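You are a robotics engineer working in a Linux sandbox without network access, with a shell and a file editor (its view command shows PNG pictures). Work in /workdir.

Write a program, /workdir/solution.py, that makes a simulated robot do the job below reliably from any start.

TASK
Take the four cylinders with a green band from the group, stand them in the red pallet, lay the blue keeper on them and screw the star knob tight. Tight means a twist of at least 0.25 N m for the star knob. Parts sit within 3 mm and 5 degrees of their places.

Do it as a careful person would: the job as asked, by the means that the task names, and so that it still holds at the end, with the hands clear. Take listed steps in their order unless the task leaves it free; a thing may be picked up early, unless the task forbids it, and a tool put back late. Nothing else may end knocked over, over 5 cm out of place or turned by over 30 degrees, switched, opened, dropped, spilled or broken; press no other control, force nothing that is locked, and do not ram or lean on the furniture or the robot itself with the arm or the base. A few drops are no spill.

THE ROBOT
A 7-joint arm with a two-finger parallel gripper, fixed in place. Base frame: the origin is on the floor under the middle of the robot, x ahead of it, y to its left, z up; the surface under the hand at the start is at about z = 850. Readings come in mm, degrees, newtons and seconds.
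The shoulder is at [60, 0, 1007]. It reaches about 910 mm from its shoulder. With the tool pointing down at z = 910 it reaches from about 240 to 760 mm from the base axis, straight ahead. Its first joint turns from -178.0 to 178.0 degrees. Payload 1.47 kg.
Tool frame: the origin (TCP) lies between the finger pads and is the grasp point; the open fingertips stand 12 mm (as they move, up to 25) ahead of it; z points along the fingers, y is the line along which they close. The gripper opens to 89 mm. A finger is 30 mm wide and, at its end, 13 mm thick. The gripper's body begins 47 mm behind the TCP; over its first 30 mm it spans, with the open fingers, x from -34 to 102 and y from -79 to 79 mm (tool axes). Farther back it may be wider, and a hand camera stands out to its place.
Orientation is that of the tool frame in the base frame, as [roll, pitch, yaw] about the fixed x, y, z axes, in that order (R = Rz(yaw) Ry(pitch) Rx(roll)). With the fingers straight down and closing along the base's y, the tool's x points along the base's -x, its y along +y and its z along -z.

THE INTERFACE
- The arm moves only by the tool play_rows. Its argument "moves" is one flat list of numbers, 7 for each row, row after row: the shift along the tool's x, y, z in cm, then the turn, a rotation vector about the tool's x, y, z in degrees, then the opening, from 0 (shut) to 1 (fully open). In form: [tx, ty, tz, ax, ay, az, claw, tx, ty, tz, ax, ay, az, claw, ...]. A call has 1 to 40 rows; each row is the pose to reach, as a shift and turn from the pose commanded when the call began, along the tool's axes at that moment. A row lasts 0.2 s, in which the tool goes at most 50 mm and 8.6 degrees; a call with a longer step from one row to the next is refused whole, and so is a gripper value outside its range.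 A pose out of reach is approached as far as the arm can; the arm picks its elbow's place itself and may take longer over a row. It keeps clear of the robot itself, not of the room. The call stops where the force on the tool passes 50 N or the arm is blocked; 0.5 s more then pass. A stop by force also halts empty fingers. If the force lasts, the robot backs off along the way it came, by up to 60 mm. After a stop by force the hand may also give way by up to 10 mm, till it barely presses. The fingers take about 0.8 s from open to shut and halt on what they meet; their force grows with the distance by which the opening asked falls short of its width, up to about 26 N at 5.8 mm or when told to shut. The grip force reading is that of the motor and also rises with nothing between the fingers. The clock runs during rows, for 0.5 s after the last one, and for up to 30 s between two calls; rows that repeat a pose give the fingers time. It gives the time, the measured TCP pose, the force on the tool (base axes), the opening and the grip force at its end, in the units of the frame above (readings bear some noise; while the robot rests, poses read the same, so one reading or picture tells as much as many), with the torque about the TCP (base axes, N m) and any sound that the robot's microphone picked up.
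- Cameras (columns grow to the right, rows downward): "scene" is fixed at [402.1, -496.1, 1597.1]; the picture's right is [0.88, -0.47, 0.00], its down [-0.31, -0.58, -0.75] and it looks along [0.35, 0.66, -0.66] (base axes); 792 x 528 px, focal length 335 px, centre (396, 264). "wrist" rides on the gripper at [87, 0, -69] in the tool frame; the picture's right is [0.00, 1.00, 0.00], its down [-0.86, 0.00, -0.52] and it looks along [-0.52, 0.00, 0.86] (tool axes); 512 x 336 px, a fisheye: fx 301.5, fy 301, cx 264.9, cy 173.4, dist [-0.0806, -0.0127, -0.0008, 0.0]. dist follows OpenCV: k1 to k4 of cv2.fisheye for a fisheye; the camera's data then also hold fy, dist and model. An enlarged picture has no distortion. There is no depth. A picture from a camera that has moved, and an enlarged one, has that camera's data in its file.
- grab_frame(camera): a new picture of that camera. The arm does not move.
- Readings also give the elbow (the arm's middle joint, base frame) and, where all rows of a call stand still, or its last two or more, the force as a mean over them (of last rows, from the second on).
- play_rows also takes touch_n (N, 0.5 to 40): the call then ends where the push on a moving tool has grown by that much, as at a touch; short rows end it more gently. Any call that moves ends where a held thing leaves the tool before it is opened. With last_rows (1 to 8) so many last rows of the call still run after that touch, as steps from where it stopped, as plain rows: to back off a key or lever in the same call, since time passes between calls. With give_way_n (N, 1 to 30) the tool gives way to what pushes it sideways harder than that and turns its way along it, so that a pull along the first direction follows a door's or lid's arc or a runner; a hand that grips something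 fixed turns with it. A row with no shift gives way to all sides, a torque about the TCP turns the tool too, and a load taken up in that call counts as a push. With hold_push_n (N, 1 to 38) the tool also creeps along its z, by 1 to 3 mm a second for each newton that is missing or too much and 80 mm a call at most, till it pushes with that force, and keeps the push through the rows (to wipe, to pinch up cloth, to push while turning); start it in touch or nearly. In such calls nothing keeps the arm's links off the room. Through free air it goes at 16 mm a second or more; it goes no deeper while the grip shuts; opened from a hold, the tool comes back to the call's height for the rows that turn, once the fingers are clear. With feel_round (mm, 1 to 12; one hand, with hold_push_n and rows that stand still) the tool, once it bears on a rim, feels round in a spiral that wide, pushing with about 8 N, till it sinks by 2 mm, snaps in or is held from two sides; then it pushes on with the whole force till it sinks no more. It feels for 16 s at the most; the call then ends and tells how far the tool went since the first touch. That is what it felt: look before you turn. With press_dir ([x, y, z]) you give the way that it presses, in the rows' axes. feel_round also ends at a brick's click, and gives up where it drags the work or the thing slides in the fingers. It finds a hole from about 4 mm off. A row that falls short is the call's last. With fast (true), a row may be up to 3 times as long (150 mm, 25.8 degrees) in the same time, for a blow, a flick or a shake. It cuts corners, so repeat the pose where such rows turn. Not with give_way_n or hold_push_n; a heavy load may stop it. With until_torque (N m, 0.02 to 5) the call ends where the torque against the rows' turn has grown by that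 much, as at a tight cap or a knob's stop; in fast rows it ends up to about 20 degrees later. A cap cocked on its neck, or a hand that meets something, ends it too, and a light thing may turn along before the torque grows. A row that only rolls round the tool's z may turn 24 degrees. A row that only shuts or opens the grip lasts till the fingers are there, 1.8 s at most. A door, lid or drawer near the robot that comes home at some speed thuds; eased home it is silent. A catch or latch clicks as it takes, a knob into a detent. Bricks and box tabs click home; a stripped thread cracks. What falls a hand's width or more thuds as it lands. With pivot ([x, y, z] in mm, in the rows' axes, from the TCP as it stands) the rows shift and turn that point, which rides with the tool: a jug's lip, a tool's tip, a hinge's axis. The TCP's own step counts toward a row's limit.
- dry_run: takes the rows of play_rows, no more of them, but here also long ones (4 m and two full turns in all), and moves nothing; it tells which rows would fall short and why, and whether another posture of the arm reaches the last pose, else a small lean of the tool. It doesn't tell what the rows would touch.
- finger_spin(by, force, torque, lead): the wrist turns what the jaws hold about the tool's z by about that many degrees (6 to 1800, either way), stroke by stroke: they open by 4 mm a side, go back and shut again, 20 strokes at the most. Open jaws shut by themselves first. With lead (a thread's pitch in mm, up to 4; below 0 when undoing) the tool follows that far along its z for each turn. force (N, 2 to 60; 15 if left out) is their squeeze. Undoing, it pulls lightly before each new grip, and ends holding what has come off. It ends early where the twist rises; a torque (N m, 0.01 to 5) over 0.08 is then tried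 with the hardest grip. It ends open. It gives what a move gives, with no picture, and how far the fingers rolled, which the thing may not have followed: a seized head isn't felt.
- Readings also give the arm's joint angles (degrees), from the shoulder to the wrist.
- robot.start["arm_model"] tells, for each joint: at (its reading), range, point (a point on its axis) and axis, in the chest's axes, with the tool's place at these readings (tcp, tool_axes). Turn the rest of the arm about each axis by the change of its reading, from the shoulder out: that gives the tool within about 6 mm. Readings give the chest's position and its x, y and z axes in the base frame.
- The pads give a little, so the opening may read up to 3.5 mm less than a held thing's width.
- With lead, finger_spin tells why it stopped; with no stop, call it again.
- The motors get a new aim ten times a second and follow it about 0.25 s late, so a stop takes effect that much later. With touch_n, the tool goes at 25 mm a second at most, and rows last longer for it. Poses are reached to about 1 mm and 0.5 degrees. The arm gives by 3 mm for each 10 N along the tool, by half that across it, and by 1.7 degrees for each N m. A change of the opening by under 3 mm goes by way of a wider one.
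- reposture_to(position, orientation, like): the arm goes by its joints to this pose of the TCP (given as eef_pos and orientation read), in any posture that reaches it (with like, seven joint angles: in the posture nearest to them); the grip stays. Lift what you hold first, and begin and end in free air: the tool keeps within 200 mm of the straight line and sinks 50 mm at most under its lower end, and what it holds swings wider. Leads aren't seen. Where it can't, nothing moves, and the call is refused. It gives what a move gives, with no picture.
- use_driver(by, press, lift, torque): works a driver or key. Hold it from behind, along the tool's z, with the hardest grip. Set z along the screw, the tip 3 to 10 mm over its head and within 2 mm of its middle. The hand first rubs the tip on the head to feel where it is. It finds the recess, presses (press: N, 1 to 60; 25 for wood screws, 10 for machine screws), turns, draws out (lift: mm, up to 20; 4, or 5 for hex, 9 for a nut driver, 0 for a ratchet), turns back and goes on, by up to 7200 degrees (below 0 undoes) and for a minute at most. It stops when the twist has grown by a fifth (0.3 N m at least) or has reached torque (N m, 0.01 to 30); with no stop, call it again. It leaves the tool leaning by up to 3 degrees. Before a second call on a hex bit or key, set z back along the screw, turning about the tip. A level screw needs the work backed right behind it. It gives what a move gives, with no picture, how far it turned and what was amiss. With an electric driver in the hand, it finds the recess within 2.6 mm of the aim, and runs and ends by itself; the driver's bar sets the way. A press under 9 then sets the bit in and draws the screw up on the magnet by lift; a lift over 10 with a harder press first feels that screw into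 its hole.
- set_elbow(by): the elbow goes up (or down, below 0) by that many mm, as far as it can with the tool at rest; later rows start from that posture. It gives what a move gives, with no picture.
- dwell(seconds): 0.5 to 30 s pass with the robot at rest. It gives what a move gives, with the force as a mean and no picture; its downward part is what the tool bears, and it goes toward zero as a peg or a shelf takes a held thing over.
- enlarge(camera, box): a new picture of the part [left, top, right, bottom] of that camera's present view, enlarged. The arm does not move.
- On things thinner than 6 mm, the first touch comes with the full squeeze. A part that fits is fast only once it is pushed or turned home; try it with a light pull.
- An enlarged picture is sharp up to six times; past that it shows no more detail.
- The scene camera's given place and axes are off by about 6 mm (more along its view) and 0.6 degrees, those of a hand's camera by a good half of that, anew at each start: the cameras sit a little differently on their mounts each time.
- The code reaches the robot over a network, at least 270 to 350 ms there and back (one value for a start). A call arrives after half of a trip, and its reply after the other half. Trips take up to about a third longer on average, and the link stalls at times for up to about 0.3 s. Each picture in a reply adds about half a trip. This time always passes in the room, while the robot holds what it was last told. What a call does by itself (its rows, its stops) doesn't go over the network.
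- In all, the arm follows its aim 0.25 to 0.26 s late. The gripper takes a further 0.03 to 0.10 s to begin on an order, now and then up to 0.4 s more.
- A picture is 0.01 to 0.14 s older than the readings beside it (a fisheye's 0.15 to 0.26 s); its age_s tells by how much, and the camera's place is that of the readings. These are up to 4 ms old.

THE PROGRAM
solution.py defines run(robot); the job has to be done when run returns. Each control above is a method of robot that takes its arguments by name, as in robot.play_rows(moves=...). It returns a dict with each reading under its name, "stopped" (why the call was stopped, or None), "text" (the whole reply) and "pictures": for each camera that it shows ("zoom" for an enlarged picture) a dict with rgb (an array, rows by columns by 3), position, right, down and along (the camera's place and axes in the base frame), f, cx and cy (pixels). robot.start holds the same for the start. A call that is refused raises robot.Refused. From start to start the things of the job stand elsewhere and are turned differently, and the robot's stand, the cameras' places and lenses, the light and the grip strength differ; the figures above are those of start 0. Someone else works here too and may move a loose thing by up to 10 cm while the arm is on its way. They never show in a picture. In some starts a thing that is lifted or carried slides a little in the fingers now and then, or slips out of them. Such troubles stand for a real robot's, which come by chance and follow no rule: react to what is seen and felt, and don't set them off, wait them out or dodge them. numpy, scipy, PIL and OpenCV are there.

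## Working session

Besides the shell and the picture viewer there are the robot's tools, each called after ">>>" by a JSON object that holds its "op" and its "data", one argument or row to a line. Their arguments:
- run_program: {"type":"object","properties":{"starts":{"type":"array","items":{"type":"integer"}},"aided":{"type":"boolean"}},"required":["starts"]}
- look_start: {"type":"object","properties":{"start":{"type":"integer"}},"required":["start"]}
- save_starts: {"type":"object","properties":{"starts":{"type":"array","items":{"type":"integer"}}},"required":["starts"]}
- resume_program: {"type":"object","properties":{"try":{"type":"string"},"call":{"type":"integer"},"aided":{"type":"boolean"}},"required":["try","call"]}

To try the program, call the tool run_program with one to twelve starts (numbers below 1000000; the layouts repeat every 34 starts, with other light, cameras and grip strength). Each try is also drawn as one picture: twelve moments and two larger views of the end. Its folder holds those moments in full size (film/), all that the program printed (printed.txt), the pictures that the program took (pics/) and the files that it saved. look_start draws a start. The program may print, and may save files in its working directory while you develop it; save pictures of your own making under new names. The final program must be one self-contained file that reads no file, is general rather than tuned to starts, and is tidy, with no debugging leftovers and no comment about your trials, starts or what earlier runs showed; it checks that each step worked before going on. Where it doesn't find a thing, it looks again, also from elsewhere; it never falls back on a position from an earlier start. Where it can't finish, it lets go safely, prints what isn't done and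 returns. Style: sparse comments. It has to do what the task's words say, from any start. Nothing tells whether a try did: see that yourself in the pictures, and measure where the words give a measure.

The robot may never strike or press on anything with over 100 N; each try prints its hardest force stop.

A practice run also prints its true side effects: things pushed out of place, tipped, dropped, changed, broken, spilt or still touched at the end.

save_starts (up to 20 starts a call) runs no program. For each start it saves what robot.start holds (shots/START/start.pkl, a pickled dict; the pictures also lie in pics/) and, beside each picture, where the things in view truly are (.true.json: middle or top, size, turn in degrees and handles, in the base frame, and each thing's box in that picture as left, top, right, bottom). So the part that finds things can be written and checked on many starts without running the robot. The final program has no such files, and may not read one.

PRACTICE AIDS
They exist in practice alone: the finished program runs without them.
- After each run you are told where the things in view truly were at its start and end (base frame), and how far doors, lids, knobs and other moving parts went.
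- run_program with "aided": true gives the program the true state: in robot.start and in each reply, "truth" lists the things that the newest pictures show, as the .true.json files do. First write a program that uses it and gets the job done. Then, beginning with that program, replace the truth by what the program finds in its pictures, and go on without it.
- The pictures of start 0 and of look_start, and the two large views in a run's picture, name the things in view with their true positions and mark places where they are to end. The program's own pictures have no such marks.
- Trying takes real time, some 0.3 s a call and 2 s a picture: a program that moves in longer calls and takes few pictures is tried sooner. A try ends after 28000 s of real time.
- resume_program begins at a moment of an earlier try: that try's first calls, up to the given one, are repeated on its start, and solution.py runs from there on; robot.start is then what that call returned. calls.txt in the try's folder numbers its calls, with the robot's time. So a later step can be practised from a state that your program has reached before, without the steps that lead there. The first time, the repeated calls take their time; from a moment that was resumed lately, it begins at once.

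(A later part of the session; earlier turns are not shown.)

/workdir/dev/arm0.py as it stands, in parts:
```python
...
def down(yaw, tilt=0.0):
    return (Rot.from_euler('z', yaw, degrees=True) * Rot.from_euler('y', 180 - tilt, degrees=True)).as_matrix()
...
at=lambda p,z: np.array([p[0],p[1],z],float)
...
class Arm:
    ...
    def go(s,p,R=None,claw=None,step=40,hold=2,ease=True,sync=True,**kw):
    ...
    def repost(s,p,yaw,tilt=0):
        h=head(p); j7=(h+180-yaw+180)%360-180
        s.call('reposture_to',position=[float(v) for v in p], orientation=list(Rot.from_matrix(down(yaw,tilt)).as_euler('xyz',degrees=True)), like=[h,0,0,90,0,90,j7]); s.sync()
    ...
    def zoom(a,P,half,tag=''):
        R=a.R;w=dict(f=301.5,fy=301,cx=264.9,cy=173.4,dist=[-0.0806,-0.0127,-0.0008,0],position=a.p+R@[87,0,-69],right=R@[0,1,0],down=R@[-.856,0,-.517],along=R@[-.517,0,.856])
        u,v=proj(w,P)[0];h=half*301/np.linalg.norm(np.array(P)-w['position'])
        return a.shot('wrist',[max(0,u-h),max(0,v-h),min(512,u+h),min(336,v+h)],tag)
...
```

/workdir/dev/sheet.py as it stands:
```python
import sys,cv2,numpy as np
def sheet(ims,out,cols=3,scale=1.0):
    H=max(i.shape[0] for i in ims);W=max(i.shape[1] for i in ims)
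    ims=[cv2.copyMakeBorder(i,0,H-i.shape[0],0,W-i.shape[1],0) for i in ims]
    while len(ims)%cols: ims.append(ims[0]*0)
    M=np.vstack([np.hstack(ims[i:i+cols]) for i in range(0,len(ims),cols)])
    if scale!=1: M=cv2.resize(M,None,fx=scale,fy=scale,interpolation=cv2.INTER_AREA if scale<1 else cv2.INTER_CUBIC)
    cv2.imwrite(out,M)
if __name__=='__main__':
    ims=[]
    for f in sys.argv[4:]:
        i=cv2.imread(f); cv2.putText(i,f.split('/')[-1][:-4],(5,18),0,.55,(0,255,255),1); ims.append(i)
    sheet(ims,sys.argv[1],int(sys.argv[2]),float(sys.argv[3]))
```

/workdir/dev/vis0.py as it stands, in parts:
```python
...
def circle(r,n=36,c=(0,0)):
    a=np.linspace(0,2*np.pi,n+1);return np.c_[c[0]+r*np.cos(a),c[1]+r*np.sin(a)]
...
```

>>> {"op": "resume_program", "data": {
  "try": "012_start1",
  "call": 151,
  "aided": true
}}

```text
start 1: the program ran to its end; ended at 355 s after 12 calls; force stops 0; side effects: cylinder tipped; cylinder was pushed out of place; picture: runs/018_start1/film.png
truly, at the start (base frame, mm): transfer pallet middle [193.0, 303.0, 936.0], turned 124.0 degrees; banded cylinder middle [199.0, 616.0, 909.0], turned 163.0 degrees; banded cylinder middle [308.0, 452.0, 909.0], turned 119.0 degrees; banded cylinder middle [549.0, 353.0, 909.0], turned -140.0 degrees; banded cylinder middle [387.0, 568.0, 909.0], turned 128.0 degrees; keeper cross middle [468.0, 29.0, 873.0], turned 78.0 degrees; star knob middle [587.0, 293.0, 865.0], turned -169.0 degrees; black cylinder middle [490.0, 443.0, 909.0], turned 66.0 degrees; black cylinder middle [488.0, 517.0, 909.0], turned 29.0 degrees
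truly, at the end (base frame, mm): transfer pallet middle [193.0, 303.0, 936.0], turned 124.0 degrees; banded cylinder middle [130.0, 314.0, 921.0], turned -133.0 degrees; banded cylinder middle [255.0, 289.0, 921.0], turned 173.0 degrees; banded cylinder middle [449.0, 644.0, 909.0], turned 113.0 degrees; keeper cross middle [193.0, 302.0, 988.0], turned 125.0 degrees; star knob middle [587.0, 293.0, 865.0], turned -169.0 degrees; black cylinder middle [490.0, 668.0, 909.0], turned -43.0 degrees; black cylinder middle [419.0, 575.0, 873.0], turned -84.0 degrees; black cylinder middle [488.0, 517.0, 909.0], turned 29.0 degrees; black cylinder middle [560.0, 517.0, 909.0], turned 140.0 degrees; black cylinder middle [490.0, 443.0, 909.0], turned 66.0 degrees; black cylinder middle [564.0, 443.0, 909.0], turned 103.0 degrees; black cylinder middle [488.0, 1001.0, 909.0], turned 177.0 degrees
#1 play t=328 p=[ 193.4   302.6  1021.55] F=[-0.03, 0.16, -0.32] T=[0.01, -0.05, -0.02] open=57.5 g=0
#2 play t=331 p=[ 193.57  304.25 1099.78] F=[-0.04, -0.07, -0.06] T=[0.01, 0.01, -0.02] open=88.4 g=0
#3 repo t=333 p=[ 380.59  520.2  1100.78] F=[0.4, -0.4, 0.1] T=[-0.01, 0.01, -0.01] open=88.4 g=0
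[{'name': 'black cylinder', 'centre': [419.0, 575.0, 873.0], 'size': [47.0, 47.0, 118.0], 'yaw': -84.0, 'tilt': 90, 'foot_top_z': [841.0, 906.0]}]
#5 repo t=337 p=[ 300.58  440.18 1049.95] F=[0.3, -0.4, -0.4] T=[-0.04, 0.01, -0.01] open=88.4 g=0
#7 repo t=344 p=[ 480.61  420.45 1050.42] F=[0.2, 0.5, -0.1] T=[0.02, 0.03, 0.03] open=88.4 g=0
#9 repo t=350 p=[ 229.8   600.56 1051.4 ] F=[0.4, 0.5, 0.1] T=[0.0, -0.01, 0.04] open=88.4 g=0
#11 repo t=354 p=[ 400.67  660.62 1050.14] F=[-0.1, 0.5, -0.1] T=[-0.01, 0.02, 0.0] open=88.4 g=0
```

```bash
cd /workdir && python dev/sheet.py pics/a.png 3 1 $(ls $(ls -d runs/* | tail -1)/pics/*zoom.png | tail -5)
```

```text
(no output)
```

View /workdir/pics/a.png

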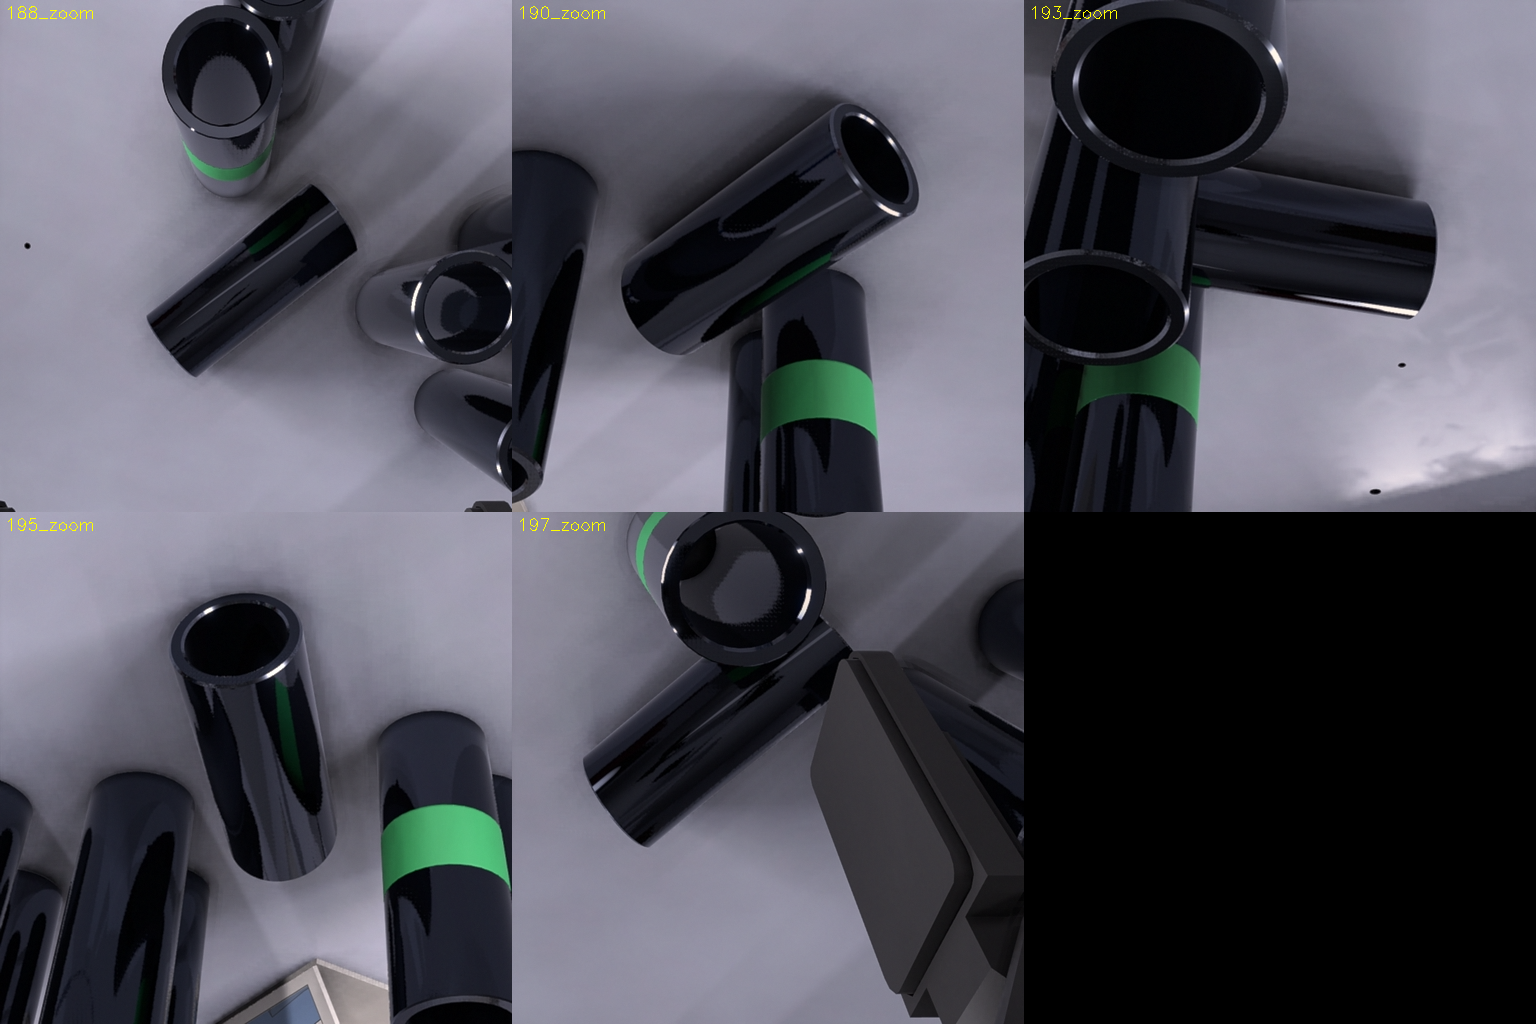

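```bash
cd /workdir && cat > dev/e10.py <<'EOF'
def run(robot):
    a = Arm(robot);P=np.array([193.,303,1000]);C=np.array([419.,575,873])
    a.go(a.cp,claw=.65,hold=3); a.go(at(P,1100),claw=1)
    for e,y,t in (([545,580,1120],200,-18),([520,590,1200],200,-22),([449,644,1200],235,-28)):
        R=down(y,t);p=np.array(e)-R@[87,0,-69]
        try: a.repost(p,y,t);a.zoom(C+[50,5,0] if e[0]>500 else [449,644,900],50)
        except robot.Refused as e: print(e)
EOF
cat dev/arm0.py dev/e10.py > solution.py
```

```text
(no output)
```

>>> {"op": "resume_program", "data": {
  "try": "012_start1",
  "call": 151
}}

```text
start 1: the program ran to its end; ended at 339 s after 8 calls; force stops 0; side effects: cylinder tipped; cylinder was pushed out of place; picture: runs/019_start1/film.png
truly, at the start (base frame, mm): transfer pallet middle [193.0, 303.0, 936.0], turned 124.0 degrees; banded cylinder middle [199.0, 616.0, 909.0], turned 163.0 degrees; banded cylinder middle [308.0, 452.0, 909.0], turned 119.0 degrees; banded cylinder middle [549.0, 353.0, 909.0], turned -140.0 degrees; banded cylinder middle [387.0, 568.0, 909.0], turned 128.0 degrees; keeper cross middle [468.0, 29.0, 873.0], turned 78.0 degrees; star knob middle [587.0, 293.0, 865.0], turned -169.0 degrees; black cylinder middle [490.0, 443.0, 909.0], turned 66.0 degrees; black cylinder middle [488.0, 517.0, 909.0], turned 29.0 degrees
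truly, at the end (base frame, mm): transfer pallet middle [193.0, 303.0, 936.0], turned 124.0 degrees; banded cylinder middle [204.0, 365.0, 921.0], turned 163.0 degrees; banded cylinder middle [130.0, 314.0, 921.0], turned -133.0 degrees; banded cylinder middle [449.0, 644.0, 909.0], turned 113.0 degrees; keeper cross middle [193.0, 302.0, 988.0], turned 125.0 degrees; star knob middle [587.0, 293.0, 865.0], turned -169.0 degrees; black cylinder middle [490.0, 668.0, 909.0], turned -43.0 degrees; black cylinder middle [488.0, 517.0, 909.0], turned 29.0 degrees; black cylinder middle [419.0, 575.0, 873.0], turned -84.0 degrees; black cylinder middle [560.0, 517.0, 909.0], turned 140.0 degrees; black cylinder middle [490.0, 443.0, 909.0], turned 66.0 degrees; black cylinder middle [564.0, 443.0, 909.0], turned 103.0 degrees; black cylinder middle [488.0, 1001.0, 909.0], turned 177.0 degrees
#1 play t=328 p=[ 193.4   302.6  1021.55] F=[-0.03, 0.16, -0.32] T=[0.01, -0.05, -0.02] open=57.5 g=0
#2 play t=331 p=[ 193.57  304.25 1099.78] F=[-0.04, -0.07, -0.06] T=[0.01, 0.01, -0.02] open=88.4 g=0
#3 repo t=333 p=[ 487.36  559.24 1028.18] F=[0.3, -0.5, 0.0] T=[0.01, 0.0, -0.02] open=88.4 g=0
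#5 repo t=335 p=[ 468.    571.54 1103.78] F=[0.1, -0.3, -0.7] T=[-0.05, -0.02, -0.02] open=88.4 g=0
#7 repo t=338 p=[ 424.91  607.13 1097.38] F=[0.2, 0.5, -0.1] T=[0.02, 0.03, 0.03] open=88.4 g=0
```

```bash
cd /workdir && python dev/sheet.py pics/a.png 3 1 $(ls $(ls -d runs/* | tail -1)/pics/*zoom.png | tail -3)
```

```text
(no output)
```

View /workdir/pics/a.png

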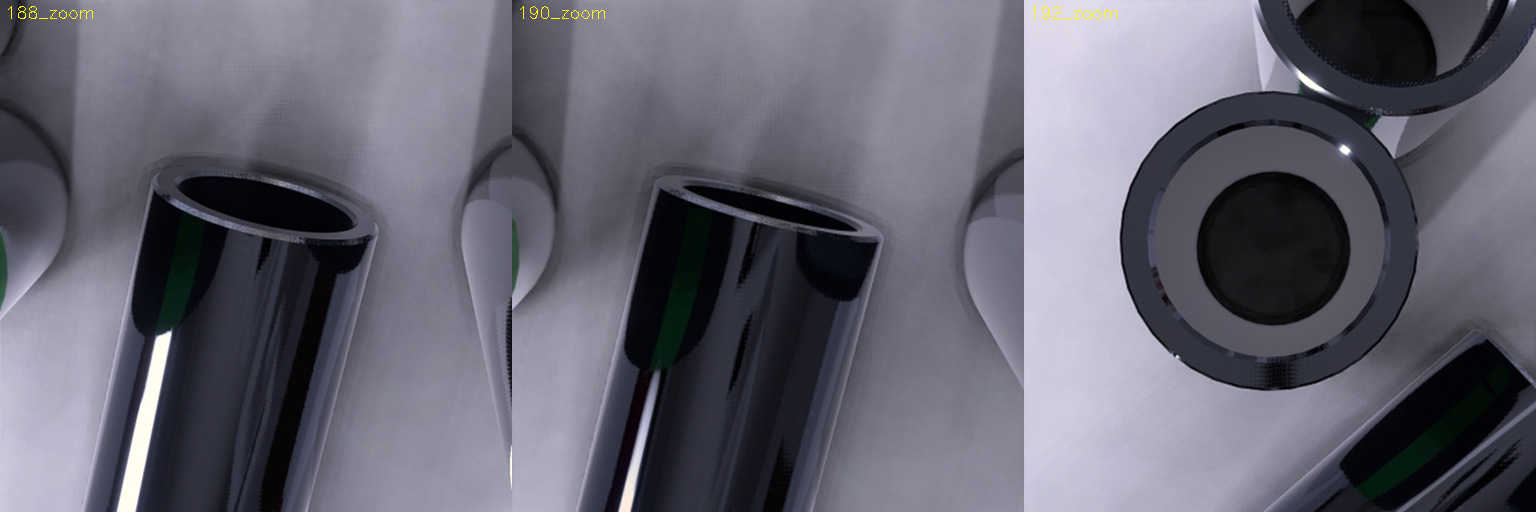

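```bash
cd /workdir && python - <<'EOF'
import json,numpy as np,cv2
im=np.full((800,700,3),255,np.uint8);S=.5
px=lambda x,y:(int(560-y*S),int(650-x*S))
col={'banded cylinder':(0,170,0),'transfer pallet':(0,0,220),'keeper cross':(255,0,0),'star knob':(0,170,220),'black cylinder':(0,0,0)}
oth={}
for s in range(34):
    for c in('scene','wrist'):
        for t in json.load(open(f'shots/{s}/pics/000_{c}.true.json'))['things']:
            if t['name'] in col: cv2.circle(im,px(*t['centre'][:2]),3,col[t['name']],-1)
            else: oth[t['name']]=t
for r in(200,400,600,800): cv2.circle(im,px(60,0),int(r*S),(180,180,180),1)
cv2.line(im,px(60,0),px(1000,0),(180,180,180));cv2.line(im,px(60,0),px(60,1000),(180,180,180))
cv2.imwrite('pics/a.png',im[100:]);print(oth)
EOF
```

```text
{'keeper tray': {'name': 'keeper tray', 'centre': [482.0, 141.0, 857.0], 'size': [250.0, 180.0, 14.0], 'yaw': -29.0, 'tilt': 0, 'foot_top_z': [850.0, 864.0], 'box': [161, 57, 360, 250]}}
```

View /workdir/pics/a.png

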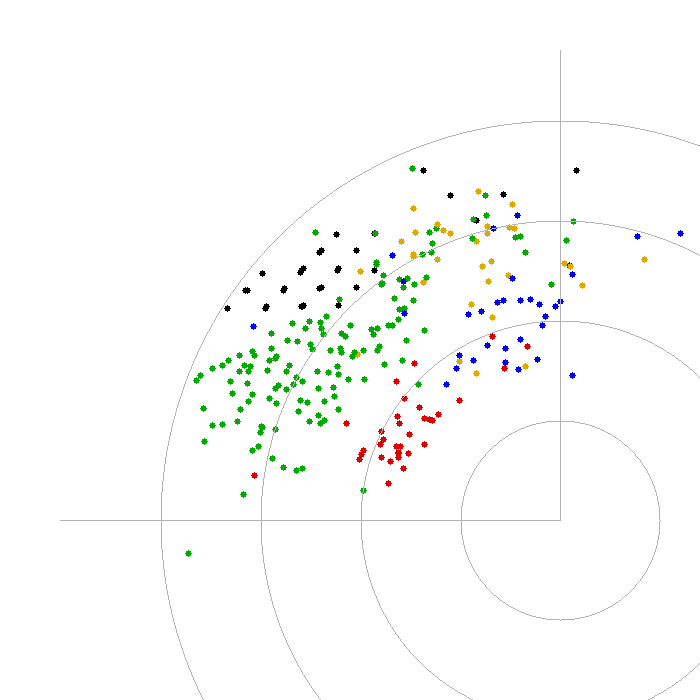

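```bash
cd /workdir; ls; ls dev; cat dev/vis0.py
```

```text
dev
mont.py
ov.py
pics
runs
shots
solution.py
src
start0
a1.py
a2.py
a3.py
a4.py
a5.py
arm0.py
base0.py
base1.py
cal0.pkl
e1.py
e10.py
e2.py
e3.py
e4.py
e5.py
e6.py
e7.py
e8.py
e9.py
m1.py
m2.py
m3.py
sheet.py
vis0.py
import pickle, sys
from collections import namedtuple
import cv2, numpy as np
from scipy.spatial.transform import Rotation as Rot
from sheet import sheet
np.set_printoptions(precision=2, suppress=True, linewidth=170)
X,Y,Z=np.eye(3)
def turn(v): return Rot.from_rotvec(v,degrees=True).as_matrix()
def unit(v): return v/np.maximum(np.linalg.norm(v,axis=-1,keepdims=True),1e-9)
class View:
    def __init__(s,pic,p,R,mount):
        s.pic,s.p,s.R,s.mount=pic,p,R,mount
        s.rgb=np.float32(pic['rgb']);s.f=pic['f']
    @property
    def eye(s): return s.p+s.R@s.mount[:3]
    def project(s,P,shift=0):
        c=s.pic;axes=np.array([c['right'],c['down'],c['along']])@turn(s.R@s.mount[3:]).T
        x,y,z=np.moveaxis((P-s.eye-shift)@axes.T,-1,0)
        if c.get('dist') is None: k=1/np.maximum(z,1e-3)
        else:
            r=np.hypot(x,y)+1e-9;t=np.arctan2(r,z);k=t*np.polyval([*c['dist'][::-1],1],t*t)/r
        return c['cx']+c['f']*x*k-.5,c['cy']+c.get('fy',c['f'])*y*k-.5
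    def sample(s,P,shift=0):
        u,v=s.project(P,shift)
        return cv2.remap(s.rgb,np.float32(u),np.float32(v),cv2.INTER_LINEAR,borderValue=(np.nan,)*3)
def tint(rgb,colour):
    r,g,b=np.moveaxis(rgb,-1,0);t=r+g+b+25
    if colour=='dark': return -np.log(t)/.45
    v={'red':lambda:(r-g)/t/.14,'green':lambda:(g-np.maximum(r,b))/t/.1,'blue':lambda:((b-r)/t-.13)/.16,'brass':lambda:(np.minimum(r,g)-b)/t/.12}[colour]()
    return np.clip(v,0,1.5)
def circle(r,n=36,c=(0,0)):
    a=np.linspace(0,2*np.pi,n+1);return np.c_[c[0]+r*np.cos(a),c[1]+r*np.sin(a)]
def sides(poly):
    P=np.c_[(poly[1:]+poly[:-1])/2,np.zeros(len(poly)-1)];T=unit(np.c_[np.diff(poly,axis=0),P[:,2]]);return P,T,np.cross(T,Z)
def prism(poly,z0,z1,eye):
    P,T,N=sides(poly);facing=((eye-P)*N).sum(1)>0;top=facing!=(eye[2]>(z0+z1)/2)
    P[:,2]=np.where(top,z1,z0);return P,T,N+np.outer(2*top-1,Z)
def flanks(r,z0,z1,eye,n=4):
    a=np.arctan2(eye[1],eye[0])+np.repeat([-1,1],n)*np.arccos(min(1,r/max(np.hypot(*eye[:2]),1e-6)))
    N=np.c_[np.cos(a),np.sin(a),0*a];return r*N+np.outer(np.tile(np.linspace(z0,z1,n+2)[1:-1],2),Z),np.tile(Z,(2*n,1)),N
def pick(c,k): return tuple(a[k] for a in c)
def measure(view,P,T,O,colour,reach,shift=0):
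    ray=P-view.eye-shift;m=unit(np.cross(T,ray));m*=np.sign((m*O).sum(1))[:,None]
    step=max(np.linalg.norm(ray,axis=1).mean()/view.f*.7,reach/12,.15);n=int(reach/step)+7;s=np.arange(-n,n+1)*step
    rgb=view.sample(P[:,None]+s[:,None]*m[:,None],shift);seen=np.isfinite(rgb).all((1,2));rgb=np.nan_to_num(rgb)
    v=tint(rgb,colour);v=(v[:,1:]+v[:,:-1])/2;drop=v[:,:-5]-v[:,5:]
    k=(np.minimum(drop,1.3)*(1-.3*abs(s[3:-3])/s[-1]))[:,2:-2].argmax(1)+2;row=np.arange(len(P))
    g=np.linalg.norm(np.diff(rgb,axis=1),axis=2)**2;near=k[:,None]+np.arange(-2,8);w=g[row[:,None],near]+1e-6
    return m,(w*(s[near]+step/2)).sum(1)/w.sum(1),seen&(drop[row,k]>.6),seen
def fit(shape,R,t,views,spread,reaches=(10,6,4,2.5,1.5,1.5),axes=np.eye(3),mount_spread=(1e-3,)*6):
    n=len(views);x=np.zeros(12+3*n);sg=np.r_[spread,mount_spread,[.4 if n>1 else 1e-3]*3*n];mount=views[0].mount
    for reach in reaches:
        J,e,seen=[],[],0;dbg=[]
        for i,v in enumerate(views):
            shift=x[12+3*i:15+3*i]
            for colour,(P,T,O) in shape(R.T@(v.eye-t)):
                if not len(P): continue
                P=P@R.T+t;m,s,ok,vis=measure(v,P,T@R.T,O@R.T,colour,reach,shift);seen+=vis.sum()
                dbg.append((i,P,P+m*s[:,None],ok,shift))
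                j=np.zeros((len(P),len(x)));j[:,:3]=m@axes;j[:,3:6]=np.radians(np.cross(P-t,m))@axes
                j[:,6:9]=-m@v.R;j[:,9:12]=np.radians(np.cross(m,P-v.eye))@v.R;j[:,12+3*i:15+3*i]=-m
                J.append(j[ok]);e.append(s[ok])
        J,e=np.vstack(J),np.concatenate(e);d=np.zeros(len(x))
        for k in (1,.5,.25,.15,.15):
            w=1/(1+((e-J@d)/(k*reach))**2)**2/(.3*reach)**2
            H=J.T@(J*w[:,None])+np.diag(sg**-2.);d=np.linalg.solve(H,J.T@(w*e)-x/sg**2)
        x+=d;t=t+axes@d[:3];R=turn(axes@d[3:6])@R;mount+=d[6:12]
    r=e-J@d;fit.dbg=dbg;fit.cov=np.linalg.inv(H);fit.res=r;fit.x=x
    return R,t,(abs(r)<.7).sum()/max(seen,1)
def draw(views):
    ims=[np.uint8(v.rgb[...,::-1]).copy() for v in views]
    for i,P,Q,ok,sh in fit.dbg:
        for u,v,o in zip(*views[i].project(P,sh),ok): cv2.circle(ims[i],(int(u*16),int(v*16)),24,(0,255,255) if o else (0,0,255),-1,cv2.LINE_AA,4) if abs(u)+abs(v)<1e4 else 0
    return ims
def pallet(eye,h=25.9,w=90,r=24.55,sp=45):
    k=np.linspace(-w,w,15)[:-1];sq=np.r_[np.c_[k,0*k-w],np.c_[0*k+w,k],np.c_[-k,0*k+w],np.c_[0*k-w,-k],[[-w,-w]]]
    c=prism(sq,0,h,eye);out=[('red',pick(c,c[0][:,2]>0))]
    for cx in(-sp,sp):
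        for cy in(-sp,sp):
            P,T,N=sides(circle(r,24,(cx,cy)));P[:,2]=h;v=eye-P
            out.append(('dark',pick((P,T,N),(v*N).sum(1)>.2*v[:,2])))
    return out
def band(eye,r=23.7,h=12):
    P,T,N=sides(circle(r,40));k=(unit(eye-P)*N).sum(1)>.05
    return [('green',pick((P+s*h*Z,T,0*N+s*Z),k)) for s in(-1,1)]+[('green',flanks(r,-h,h,eye))]
def cross(L=63.64,w=21):
    a=np.radians(np.linspace(-90,90,13));k=np.linspace(w,L,7)
    arm=np.r_[np.c_[k[:-1],-w+0*k[1:]],np.c_[L+w*np.cos(a),w*np.sin(a)],np.c_[k[-2:0:-1],w+0*k[2:]]]
    p=np.vstack([arm@turn(Z*(45+90*i))[:2,:2].T for i in range(4)]);return np.r_[p,p[:1]]
def keeper(eye,L=63.64,w=21,z0=12,z1=20): return [('blue',prism(cross(L,w),z0,z1,eye))]
def star(r0,a,b):
    t=np.linspace(0,2*np.pi,73);r=r0+a*np.cos(6*t)+b*np.cos(12*t);return np.c_[r*np.cos(t),r*np.sin(t)]
def knob(eye,r0=19.3,a=2.6,b=0,z0=17,z1=29,rb=10,rd=6.5,zd=30):
    out=[('dark',prism(star(r0,a,b),z0,z1,eye))]
    for c in(prism(circle(rb,24),0,z0,eye),flanks(rb,0,z0,eye)):
        P=c[0];Q=P+(eye-P)*((z0-P[:,2])/(eye[2]-P[:,2]))[:,None]
        out.append(('dark',pick(c,(P[:,2]<z0-1)&(np.hypot(Q[:,0],Q[:,1])>r0+a))))
    if eye[2]>zd+.25*np.hypot(*eye[:2]): out.append(('brass',prism(circle(rd,24),zd,zd-1e-3,eye)))
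    return out
```

```bash
cd /workdir; cat dev/arm0.py; cat dev/e8.py; cat dev/m3.py
```

```text
import pickle, time
import numpy as np, cv2
from scipy.spatial.transform import Rotation as Rot
np.set_printoptions(precision=2, suppress=True, linewidth=170)
def down(yaw, tilt=0.0):
    return (Rot.from_euler('z', yaw, degrees=True) * Rot.from_euler('y', 180 - tilt, degrees=True)).as_matrix()
def head(p): return float(np.degrees(np.arctan2(p[1],p[0]-60)))
def unit(a): return np.array([np.cos(np.radians(a)),np.sin(np.radians(a)),0])
def wrap(a,m=360): return (a+m/2)%m-m/2
at=lambda p,z: np.array([p[0],p[1],z],float)
def thing(r, name): return [t for t in r['truth'] if t['name']==name]
def proj(pic, P):
    d = np.atleast_2d(P) - pic['position']
    x, y, z = d@pic['right'], d@pic['down'], d@pic['along']
    if 'dist' in pic:
        r = np.hypot(x, y); t = np.arctan2(r, z); k = pic['dist']
        td = t*(1+k[0]*t**2+k[1]*t**4+k[2]*t**6+k[3]*t**8); s = td/np.maximum(r,1e-9)
        return np.c_[pic['cx']+pic['f']*x*s, pic['cy']+pic['fy']*y*s]
    return np.c_[pic['cx']+pic['f']*x/z, pic['cy']+pic['f']*y/z]
STD=('time_s','eef_pos','orientation','contact_force','ft_torque','opening','gripper_force','joint angles','elbow','chest position','chest axes','mean force',"joints allow a turn about the tool's z of")
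class Arm:
    def __init__(s, robot):
        s.r=robot; s.am=robot.start.get('arm_model'); s.off=np.zeros(3); s.var=1e4; s.q=None; s.eef=None; s.log=[]
        if s.am is None: print('no arm model')
        s.take(robot.start); s.sync(); s.claw=min(1,robot.start['opening']/88.8)
        if robot.start['gripper_force']>5: s.claw=0
        s.n=0
    def fk(s,q):
        am=s.am;T=np.array(am['tcp'],float)
        for i in range(6,-1,-1):
            ax=np.array(am['axis'][i]);T=am['point'][i]+Rot.from_rotvec(ax/np.linalg.norm(ax)*(q[i]-am['at'][i]),degrees=True).apply(T-am['point'][i])
        return T
    def take(s,r):
        s.last=r;q=np.array(r['joint angles']);e=np.array(r['eef_pos'],float);f=s.fk(q) if s.am else e
        if s.q is not None: s.var+=(.006*np.linalg.norm(q-s.q))**2
        if s.eef is None or (e!=s.eef).any():
            k=s.var/(s.var+.45);s.off+=k*(e-f-s.off);s.var*=1-k
        s.q,s.eef,s.f=q,e,f;s.p=f+s.off;s.R=Rot.from_euler('xyz',r['orientation'],degrees=True).as_matrix()
        return r
    def sync(s): s.cp=s.p.copy(); s.cR=s.R.copy()
    def call(s,name,quiet=False,**kw):
        r=s.take(getattr(s.r,name)(**kw));s.n+=1
        extra=[l for l in r['text'].split('\n') if l.split(':')[0] not in STD]
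        if not quiet: print(f"#{s.n} {name[:4]} t={r['time_s']:.0f} p={s.p} F={r.get('mean force',r['contact_force'])} T={r['ft_torque']} open={r['opening']} g={r['gripper_force']:.0f}",*extra)
        return r
    def go(s,p,R=None,claw=None,step=40,hold=2,ease=True,sync=True,**kw):
        if R is None: R=s.cR
        p=np.array(p,float)
        if claw is not None: s.claw=claw
        d=s.cR.T@(p-s.cp);w=Rot.from_matrix(s.cR.T@R).as_rotvec(degrees=True)
        L=max(np.linalg.norm(d),np.linalg.norm(w)*step/8,1e-6);st=[];v=min(1.5,step) if ease else step
        while sum(st)<L: st.append(v);v=min(step,v*1.7)
        t=np.cumsum(st[::-1])/sum(st)
        assert len(t)<=40
        rows=[[*(d*k/10),*(w*k),s.claw] for k in t]
        rows+=[rows[-1]]*min(hold,40-len(rows))
        r=s.call('play_rows',moves=[float(v) for q in rows for v in q],**kw)
        if r['stopped'] or 'hold_push_n' in kw: s.sync()
        else:
            k=.3 if sync else 0
            s.cp=p+k*(s.p-p);s.cR=R@Rot.from_rotvec(k*Rot.from_matrix(R.T@s.R).as_rotvec()).as_matrix()
        return r
    def exact(s,p,R=None,**kw):
        if R is None: R=s.cR
        s.go(p,R,**kw)
        for i in range(3):
            if np.linalg.norm(s.p-p)<.9: break
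            s.go(p,R)
    def repost(s,p,yaw,tilt=0):
        h=head(p); j7=(h+180-yaw+180)%360-180
        s.call('reposture_to',position=[float(v) for v in p], orientation=list(Rot.from_matrix(down(yaw,tilt)).as_euler('xyz',degrees=True)), like=[h,0,0,90,0,90,j7]); s.sync()
    def shot(s, cam='wrist', box=None, tag=''):
        r = s.r.grab_frame(camera=cam) if box is None else s.r.enlarge(camera=cam, box=[float(b) for b in box])
        s.n+=1;pic = r['pictures'][cam if box is None else 'zoom']
        s.log.append(dict(pic=dict(pic), p=s.p.copy(), R=s.R.copy(), cam=cam, tag=tag, truth=r.get('truth'), opening=s.last['opening'], q=s.last['joint angles'],n=s.n))
        pickle.dump(s.log, open('log.pkl','wb'))
        return r
    def zoom(a,P,half,tag=''):
        R=a.R;w=dict(f=301.5,fy=301,cx=264.9,cy=173.4,dist=[-0.0806,-0.0127,-0.0008,0],position=a.p+R@[87,0,-69],right=R@[0,1,0],down=R@[-.856,0,-.517],along=R@[-.517,0,.856])
        u,v=proj(w,P)[0];h=half*301/np.linalg.norm(np.array(P)-w['position'])
        return a.shot('wrist',[max(0,u-h),max(0,v-h),min(512,u+h),min(336,v+h)],tag)
    def szoom(a,P,half,tag=''):
        if not hasattr(a,'sc'): a.sc=a.shot('scene')['pictures']['scene']
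        sc=a.sc;u,v=proj(sc,P)[0];h=half*sc['f']/((np.array(P)-sc['position'])@sc['along'])
        return a.shot('scene',[u-1.5*h,v-h,u+1.5*h,v+h],tag)
def slack(p,R):
    z=R[:,2];d=p-246.8*z-[60,0,1006.5];al=d@z
    return 648.8-np.hypot(al,np.linalg.norm(d-al*z)-76)
def inreach(p,R,m=15):
    p=np.array(p,float)
    while slack(p,R)<m: p=p-5*unit(head(p))
    return p
def still(a,n=3,**kw):
    r=a.call('play_rows',moves=[0,0,0,0,0,0,a.claw]*n,**kw);a.sync();return r
def roll(a,by,lead=0,step=8,**kw):
    n=int(np.ceil(abs(by)/step));r=a.call('play_rows',moves=[v for k in range(1,n+1) for v in (0,0,lead*by/3600*k/n,0,0,by*k/n,a.claw)],**kw);a.sync();print('   yaw',r['orientation'],r['joint angles'][6]);return r
def run(robot):
    a = Arm(robot);P=np.array([193.,303,1000]);N=np.array([587.,293,865])
    a.go(a.cp,claw=.65,hold=3); a.go(at(P,1100),claw=.65)
    while 1:
        yaw=head(N)+180
        a.repost(at(N,1060),yaw)
        nt=thing(a.shot(),'star knob')[0];N=np.array(nt['centre']);yaw+=wrap(nt['yaw']-yaw,60);print(nt)
        if nt['tilt']>10:
            for y in (0,90,-90):
                a.repost(at(N,1040),head(N)+180+y);a.zoom(N,40,'tumbled')
            return
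        a.go(at(N,950),down(yaw),claw=.7); a.exact(at(N,nt['foot_top_z'][1]+5),step=20)
        a.go(a.cp,claw=0,hold=4)
        a.go(at(N,1060),hold=4)
        a.go(at(P,1090),down(head(P)+180+130))
        if a.last['opening']>30: break
        a.go(a.cp,claw=1)
    a.exact(at(P,1068),hold=3)
    kn=lambda:print([(t['centre'],t['yaw'],t['tilt']) for t in thing(a.zoom(at(P,1030),35),'star knob')])
    kn()
    for off in ([0,0,0],[1.5,0,0],[-1.5,0,0],[0,1.5,0],[0,-1.5,0],[0,0,0]):
        a.exact(at(P,1066)+off)
        a.go(at(P,1040)+off,step=1,touch_n=3,ease=False);kn()
        still(a,hold_push_n=5);kn()
    roll(a,250,hold_push_n=5);kn()
    a.go(a.cp+[0,0,5],step=1,touch_n=4,ease=False);kn()
    for i in range(3):
        r=a.call('finger_spin',by=1440,lead=1.25,torque=.4);print(a.last['orientation'],r['stopped']);kn()
        if r['stopped'] or 'twist' in r['text']: print({k:v for k,v in r.items() if k not in('truth','text')});break
    a.sync();a.go(a.cp,claw=.8,hold=3);a.go(at(P,1120));a.szoom(at(P,1000),100)
from vis0 import *
for run,t0,y0 in (('017_start0',[186,324,850.],77),('017_start9',[271,243,850.],-45),('017_start3',[150,611,850.],-114)):
    L=pickle.load(open(f'runs/{run}/log.pkl','rb'))[:-1]
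    D=np.array([e['eef']-e['f'] for e in L]);print(run,'eef-fk',D.mean(0),D.std(0))
    def cal(idx,shape=pallet,zs=.01,n=2):
        mount=np.array([87,0,-69,0,0,0.]);V=[View(L[i]['pic'],L[i]['f']+D.mean(0),L[i]['R'],mount) for i in idx]
        R,t,q=fit(shape,turn(Z*y0),np.array(t0),V,[9,9,zs,.01,.01,9],mount_spread=[4,4,4,.4,.4,.4],reaches=(10,6,4,2.5,1.5,1.5,1.5))
        print(len(idx),mount,t,round(Rot.from_matrix(R).as_rotvec(degrees=True)[2],2),round(q,2),round(np.median(abs(fit.res)),3),np.sqrt(np.diag(fit.cov))[6:12],fit.x[12:].std().round(2))
        return V
    V=cal(range(len(L)))
    cal(range(len(L)),zs=5)
    for h in (24.5,27):
        cal(range(len(L)),shape=lambda e:pallet(e,h=h),zs=.01)
    for w in (89,89.5,90.5):
        cal(range(len(L)),shape=lambda e:pallet(e,w=w),zs=5)
    if len(L)>20:
        for idx in ((0,1,2,11,23),(1,2,4,10,20),(0,6,12,16,22),(1,2,13,23,4)): cal(idx)
```

```bash
cd /workdir; ls src runs shots/0 shots/0/pics; ls runs/017_start0 runs/012_start1; cat shots/1/pics/*wrist.true.json | head -c 3000; python - <<'E'
import pickle
s=pickle.load(open('shots/1/start.pkl','rb'))
print(s.keys()); print({k:v for k,v in s['pictures']['wrist'].items() if k!='rgb'}); print(s['arm_model'])
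E
```

```text
runs:
003_start0
004_start14
005_start0
006_start0
007_start0
008_start0
009_start0
010_start1
011_start1
012_start1
013_start1
014_start1
015_start1
016_start1
017_start0
017_start3
017_start9
018_start1
019_start1

shots/0:
pics
start.pkl

shots/0/pics:
000_scene.json
000_scene.png
000_scene.true.json
000_wrist.json
000_wrist.png
000_wrist.true.json

src:
runs/012_start1:
calls.txt
film
film.png
log.pkl
pics
printed.txt
solution.py

runs/017_start0:
calls.txt
film
film.png
log.pkl
pics
printed.txt
solution.py
{"time_s": 0.0, "things": [{"name": "transfer pallet", "centre": [193.0, 303.0, 936.0], "size": [180.0, 180.0, 172.0], "yaw": 124.0, "tilt": 0, "foot_top_z": [850.0, 1022.0], "box": [93, 26, 265, 199]}, {"name": "banded cylinder", "centre": [199.0, 616.0, 909.0], "size": [47.0, 47.0, 118.0], "yaw": 163.0, "tilt": 0, "foot_top_z": [850.0, 968.0], "box": [377, 106, 441, 176]}, {"name": "banded cylinder", "centre": [308.0, 452.0, 909.0], "size": [47.0, 47.0, 118.0], "yaw": 119.0, "tilt": 0, "foot_top_z": [850.0, 968.0], "box": [266, 171, 305, 249]}, {"name": "banded cylinder", "centre": [549.0, 353.0, 909.0], "size": [47.0, 47.0, 118.0], "yaw": -140.0, "tilt": 0, "foot_top_z": [850.0, 968.0], "box": [209, 272, 243, 332]}, {"name": "banded cylinder", "centre": [387.0, 568.0, 909.0], "size": [47.0, 47.0, 118.0], "yaw": 128.0, "tilt": 0, "foot_top_z": [850.0, 968.0], "box": [330, 210, 372, 282]}, {"name": "keeper cross", "centre": [468.0, 29.0, 873.0], "size": [132.0, 132.0, 40.0], "yaw": 78.0, "tilt": 3, "foot_top_z": [850.0, 896.0], "box": [56, 217, 108, 271]}, {"name": "star knob", "centre": [587.0, 293.0, 865.0], "size": [44.0, 39.0, 30.0], "yaw": -169.0, "tilt": 0, "foot_top_z": [850.0, 880.0], "box": [192, 286, 213, 305]}, {"name": "black cylinder",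 "centre": [490.0, 443.0, 909.0], "size": [47.0, 47.0, 118.0], "yaw": 66.0, "tilt": 0, "foot_top_z": [850.0, 968.0], "box": [261, 255, 289, 319]}, {"name": "black cylinder", "centre": [488.0, 517.0, 909.0], "size": [47.0, 47.0, 118.0], "yaw": 29.0, "tilt": 0, "foot_top_z": [850.0, 968.0], "box": [298, 252, 336, 317]}]}dict_keys(['stopped', 'text', 'time_s', 'eef_pos', 'orientation', 'contact_force', 'ft_torque', 'opening', 'gripper_force', 'joint angles', 'elbow', 'chest position', 'chest axes', 'pictures'])
{'position': array([  49.6,  423.5, 1241.2]), 'right': array([-2.5e-03,  1.0e+00, -4.0e-04]), 'down': array([0.8554, 0.0023, 0.518 ]), 'along': array([ 0.518 ,  0.001 , -0.8554]), 'f': 301.5, 'cx': 264.9, 'cy': 173.4, 'fy': 301.0, 'dist': array([-0.0806, -0.0127, -0.0008,  0.    ]), 'model': 'fisheye', 'age_s': 0.213}Traceback (most recent call last):
  File "<stdin>", line 3, in <module>
KeyError: 'arm_model'
```

View /workdir/start0/pics/000_scene.png

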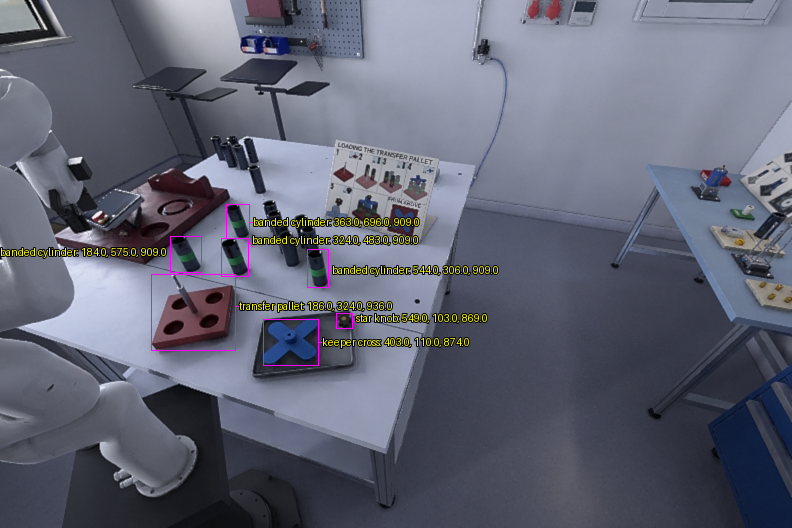

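View /workdir/start0/pics/000_wrist.png

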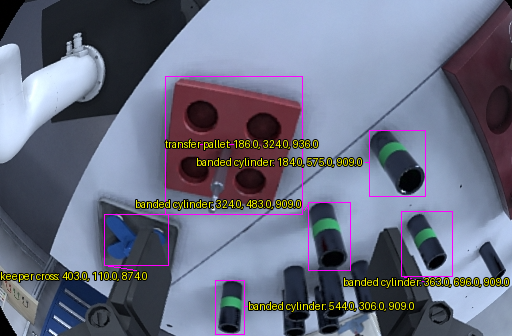

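```bash
cd /workdir; cat dev/sheet.py; python - <<'E'
import cv2,numpy as np,sys
sys.path.insert(0,'dev')
from sheet import sheet
ims=[cv2.imread(f'shots/{i}/pics/000_scene.png')[90:430,60:560] for i in range(1,13)]
sheet(ims,'pics/s_a.png',4,1)
E
```

```text
import sys,cv2,numpy as np
def sheet(ims,out,cols=3,scale=1.0):
    H=max(i.shape[0] for i in ims);W=max(i.shape[1] for i in ims)
    ims=[cv2.copyMakeBorder(i,0,H-i.shape[0],0,W-i.shape[1],0) for i in ims]
    while len(ims)%cols: ims.append(ims[0]*0)
    M=np.vstack([np.hstack(ims[i:i+cols]) for i in range(0,len(ims),cols)])
    if scale!=1: M=cv2.resize(M,None,fx=scale,fy=scale,interpolation=cv2.INTER_AREA if scale<1 else cv2.INTER_CUBIC)
    cv2.imwrite(out,M)
if __name__=='__main__':
    ims=[]
    for f in sys.argv[4:]:
        i=cv2.imread(f); cv2.putText(i,f.split('/')[-1][:-4],(5,18),0,.55,(0,255,255),1); ims.append(i)
    sheet(ims,sys.argv[1],int(sys.argv[2]),float(sys.argv[3]))
```

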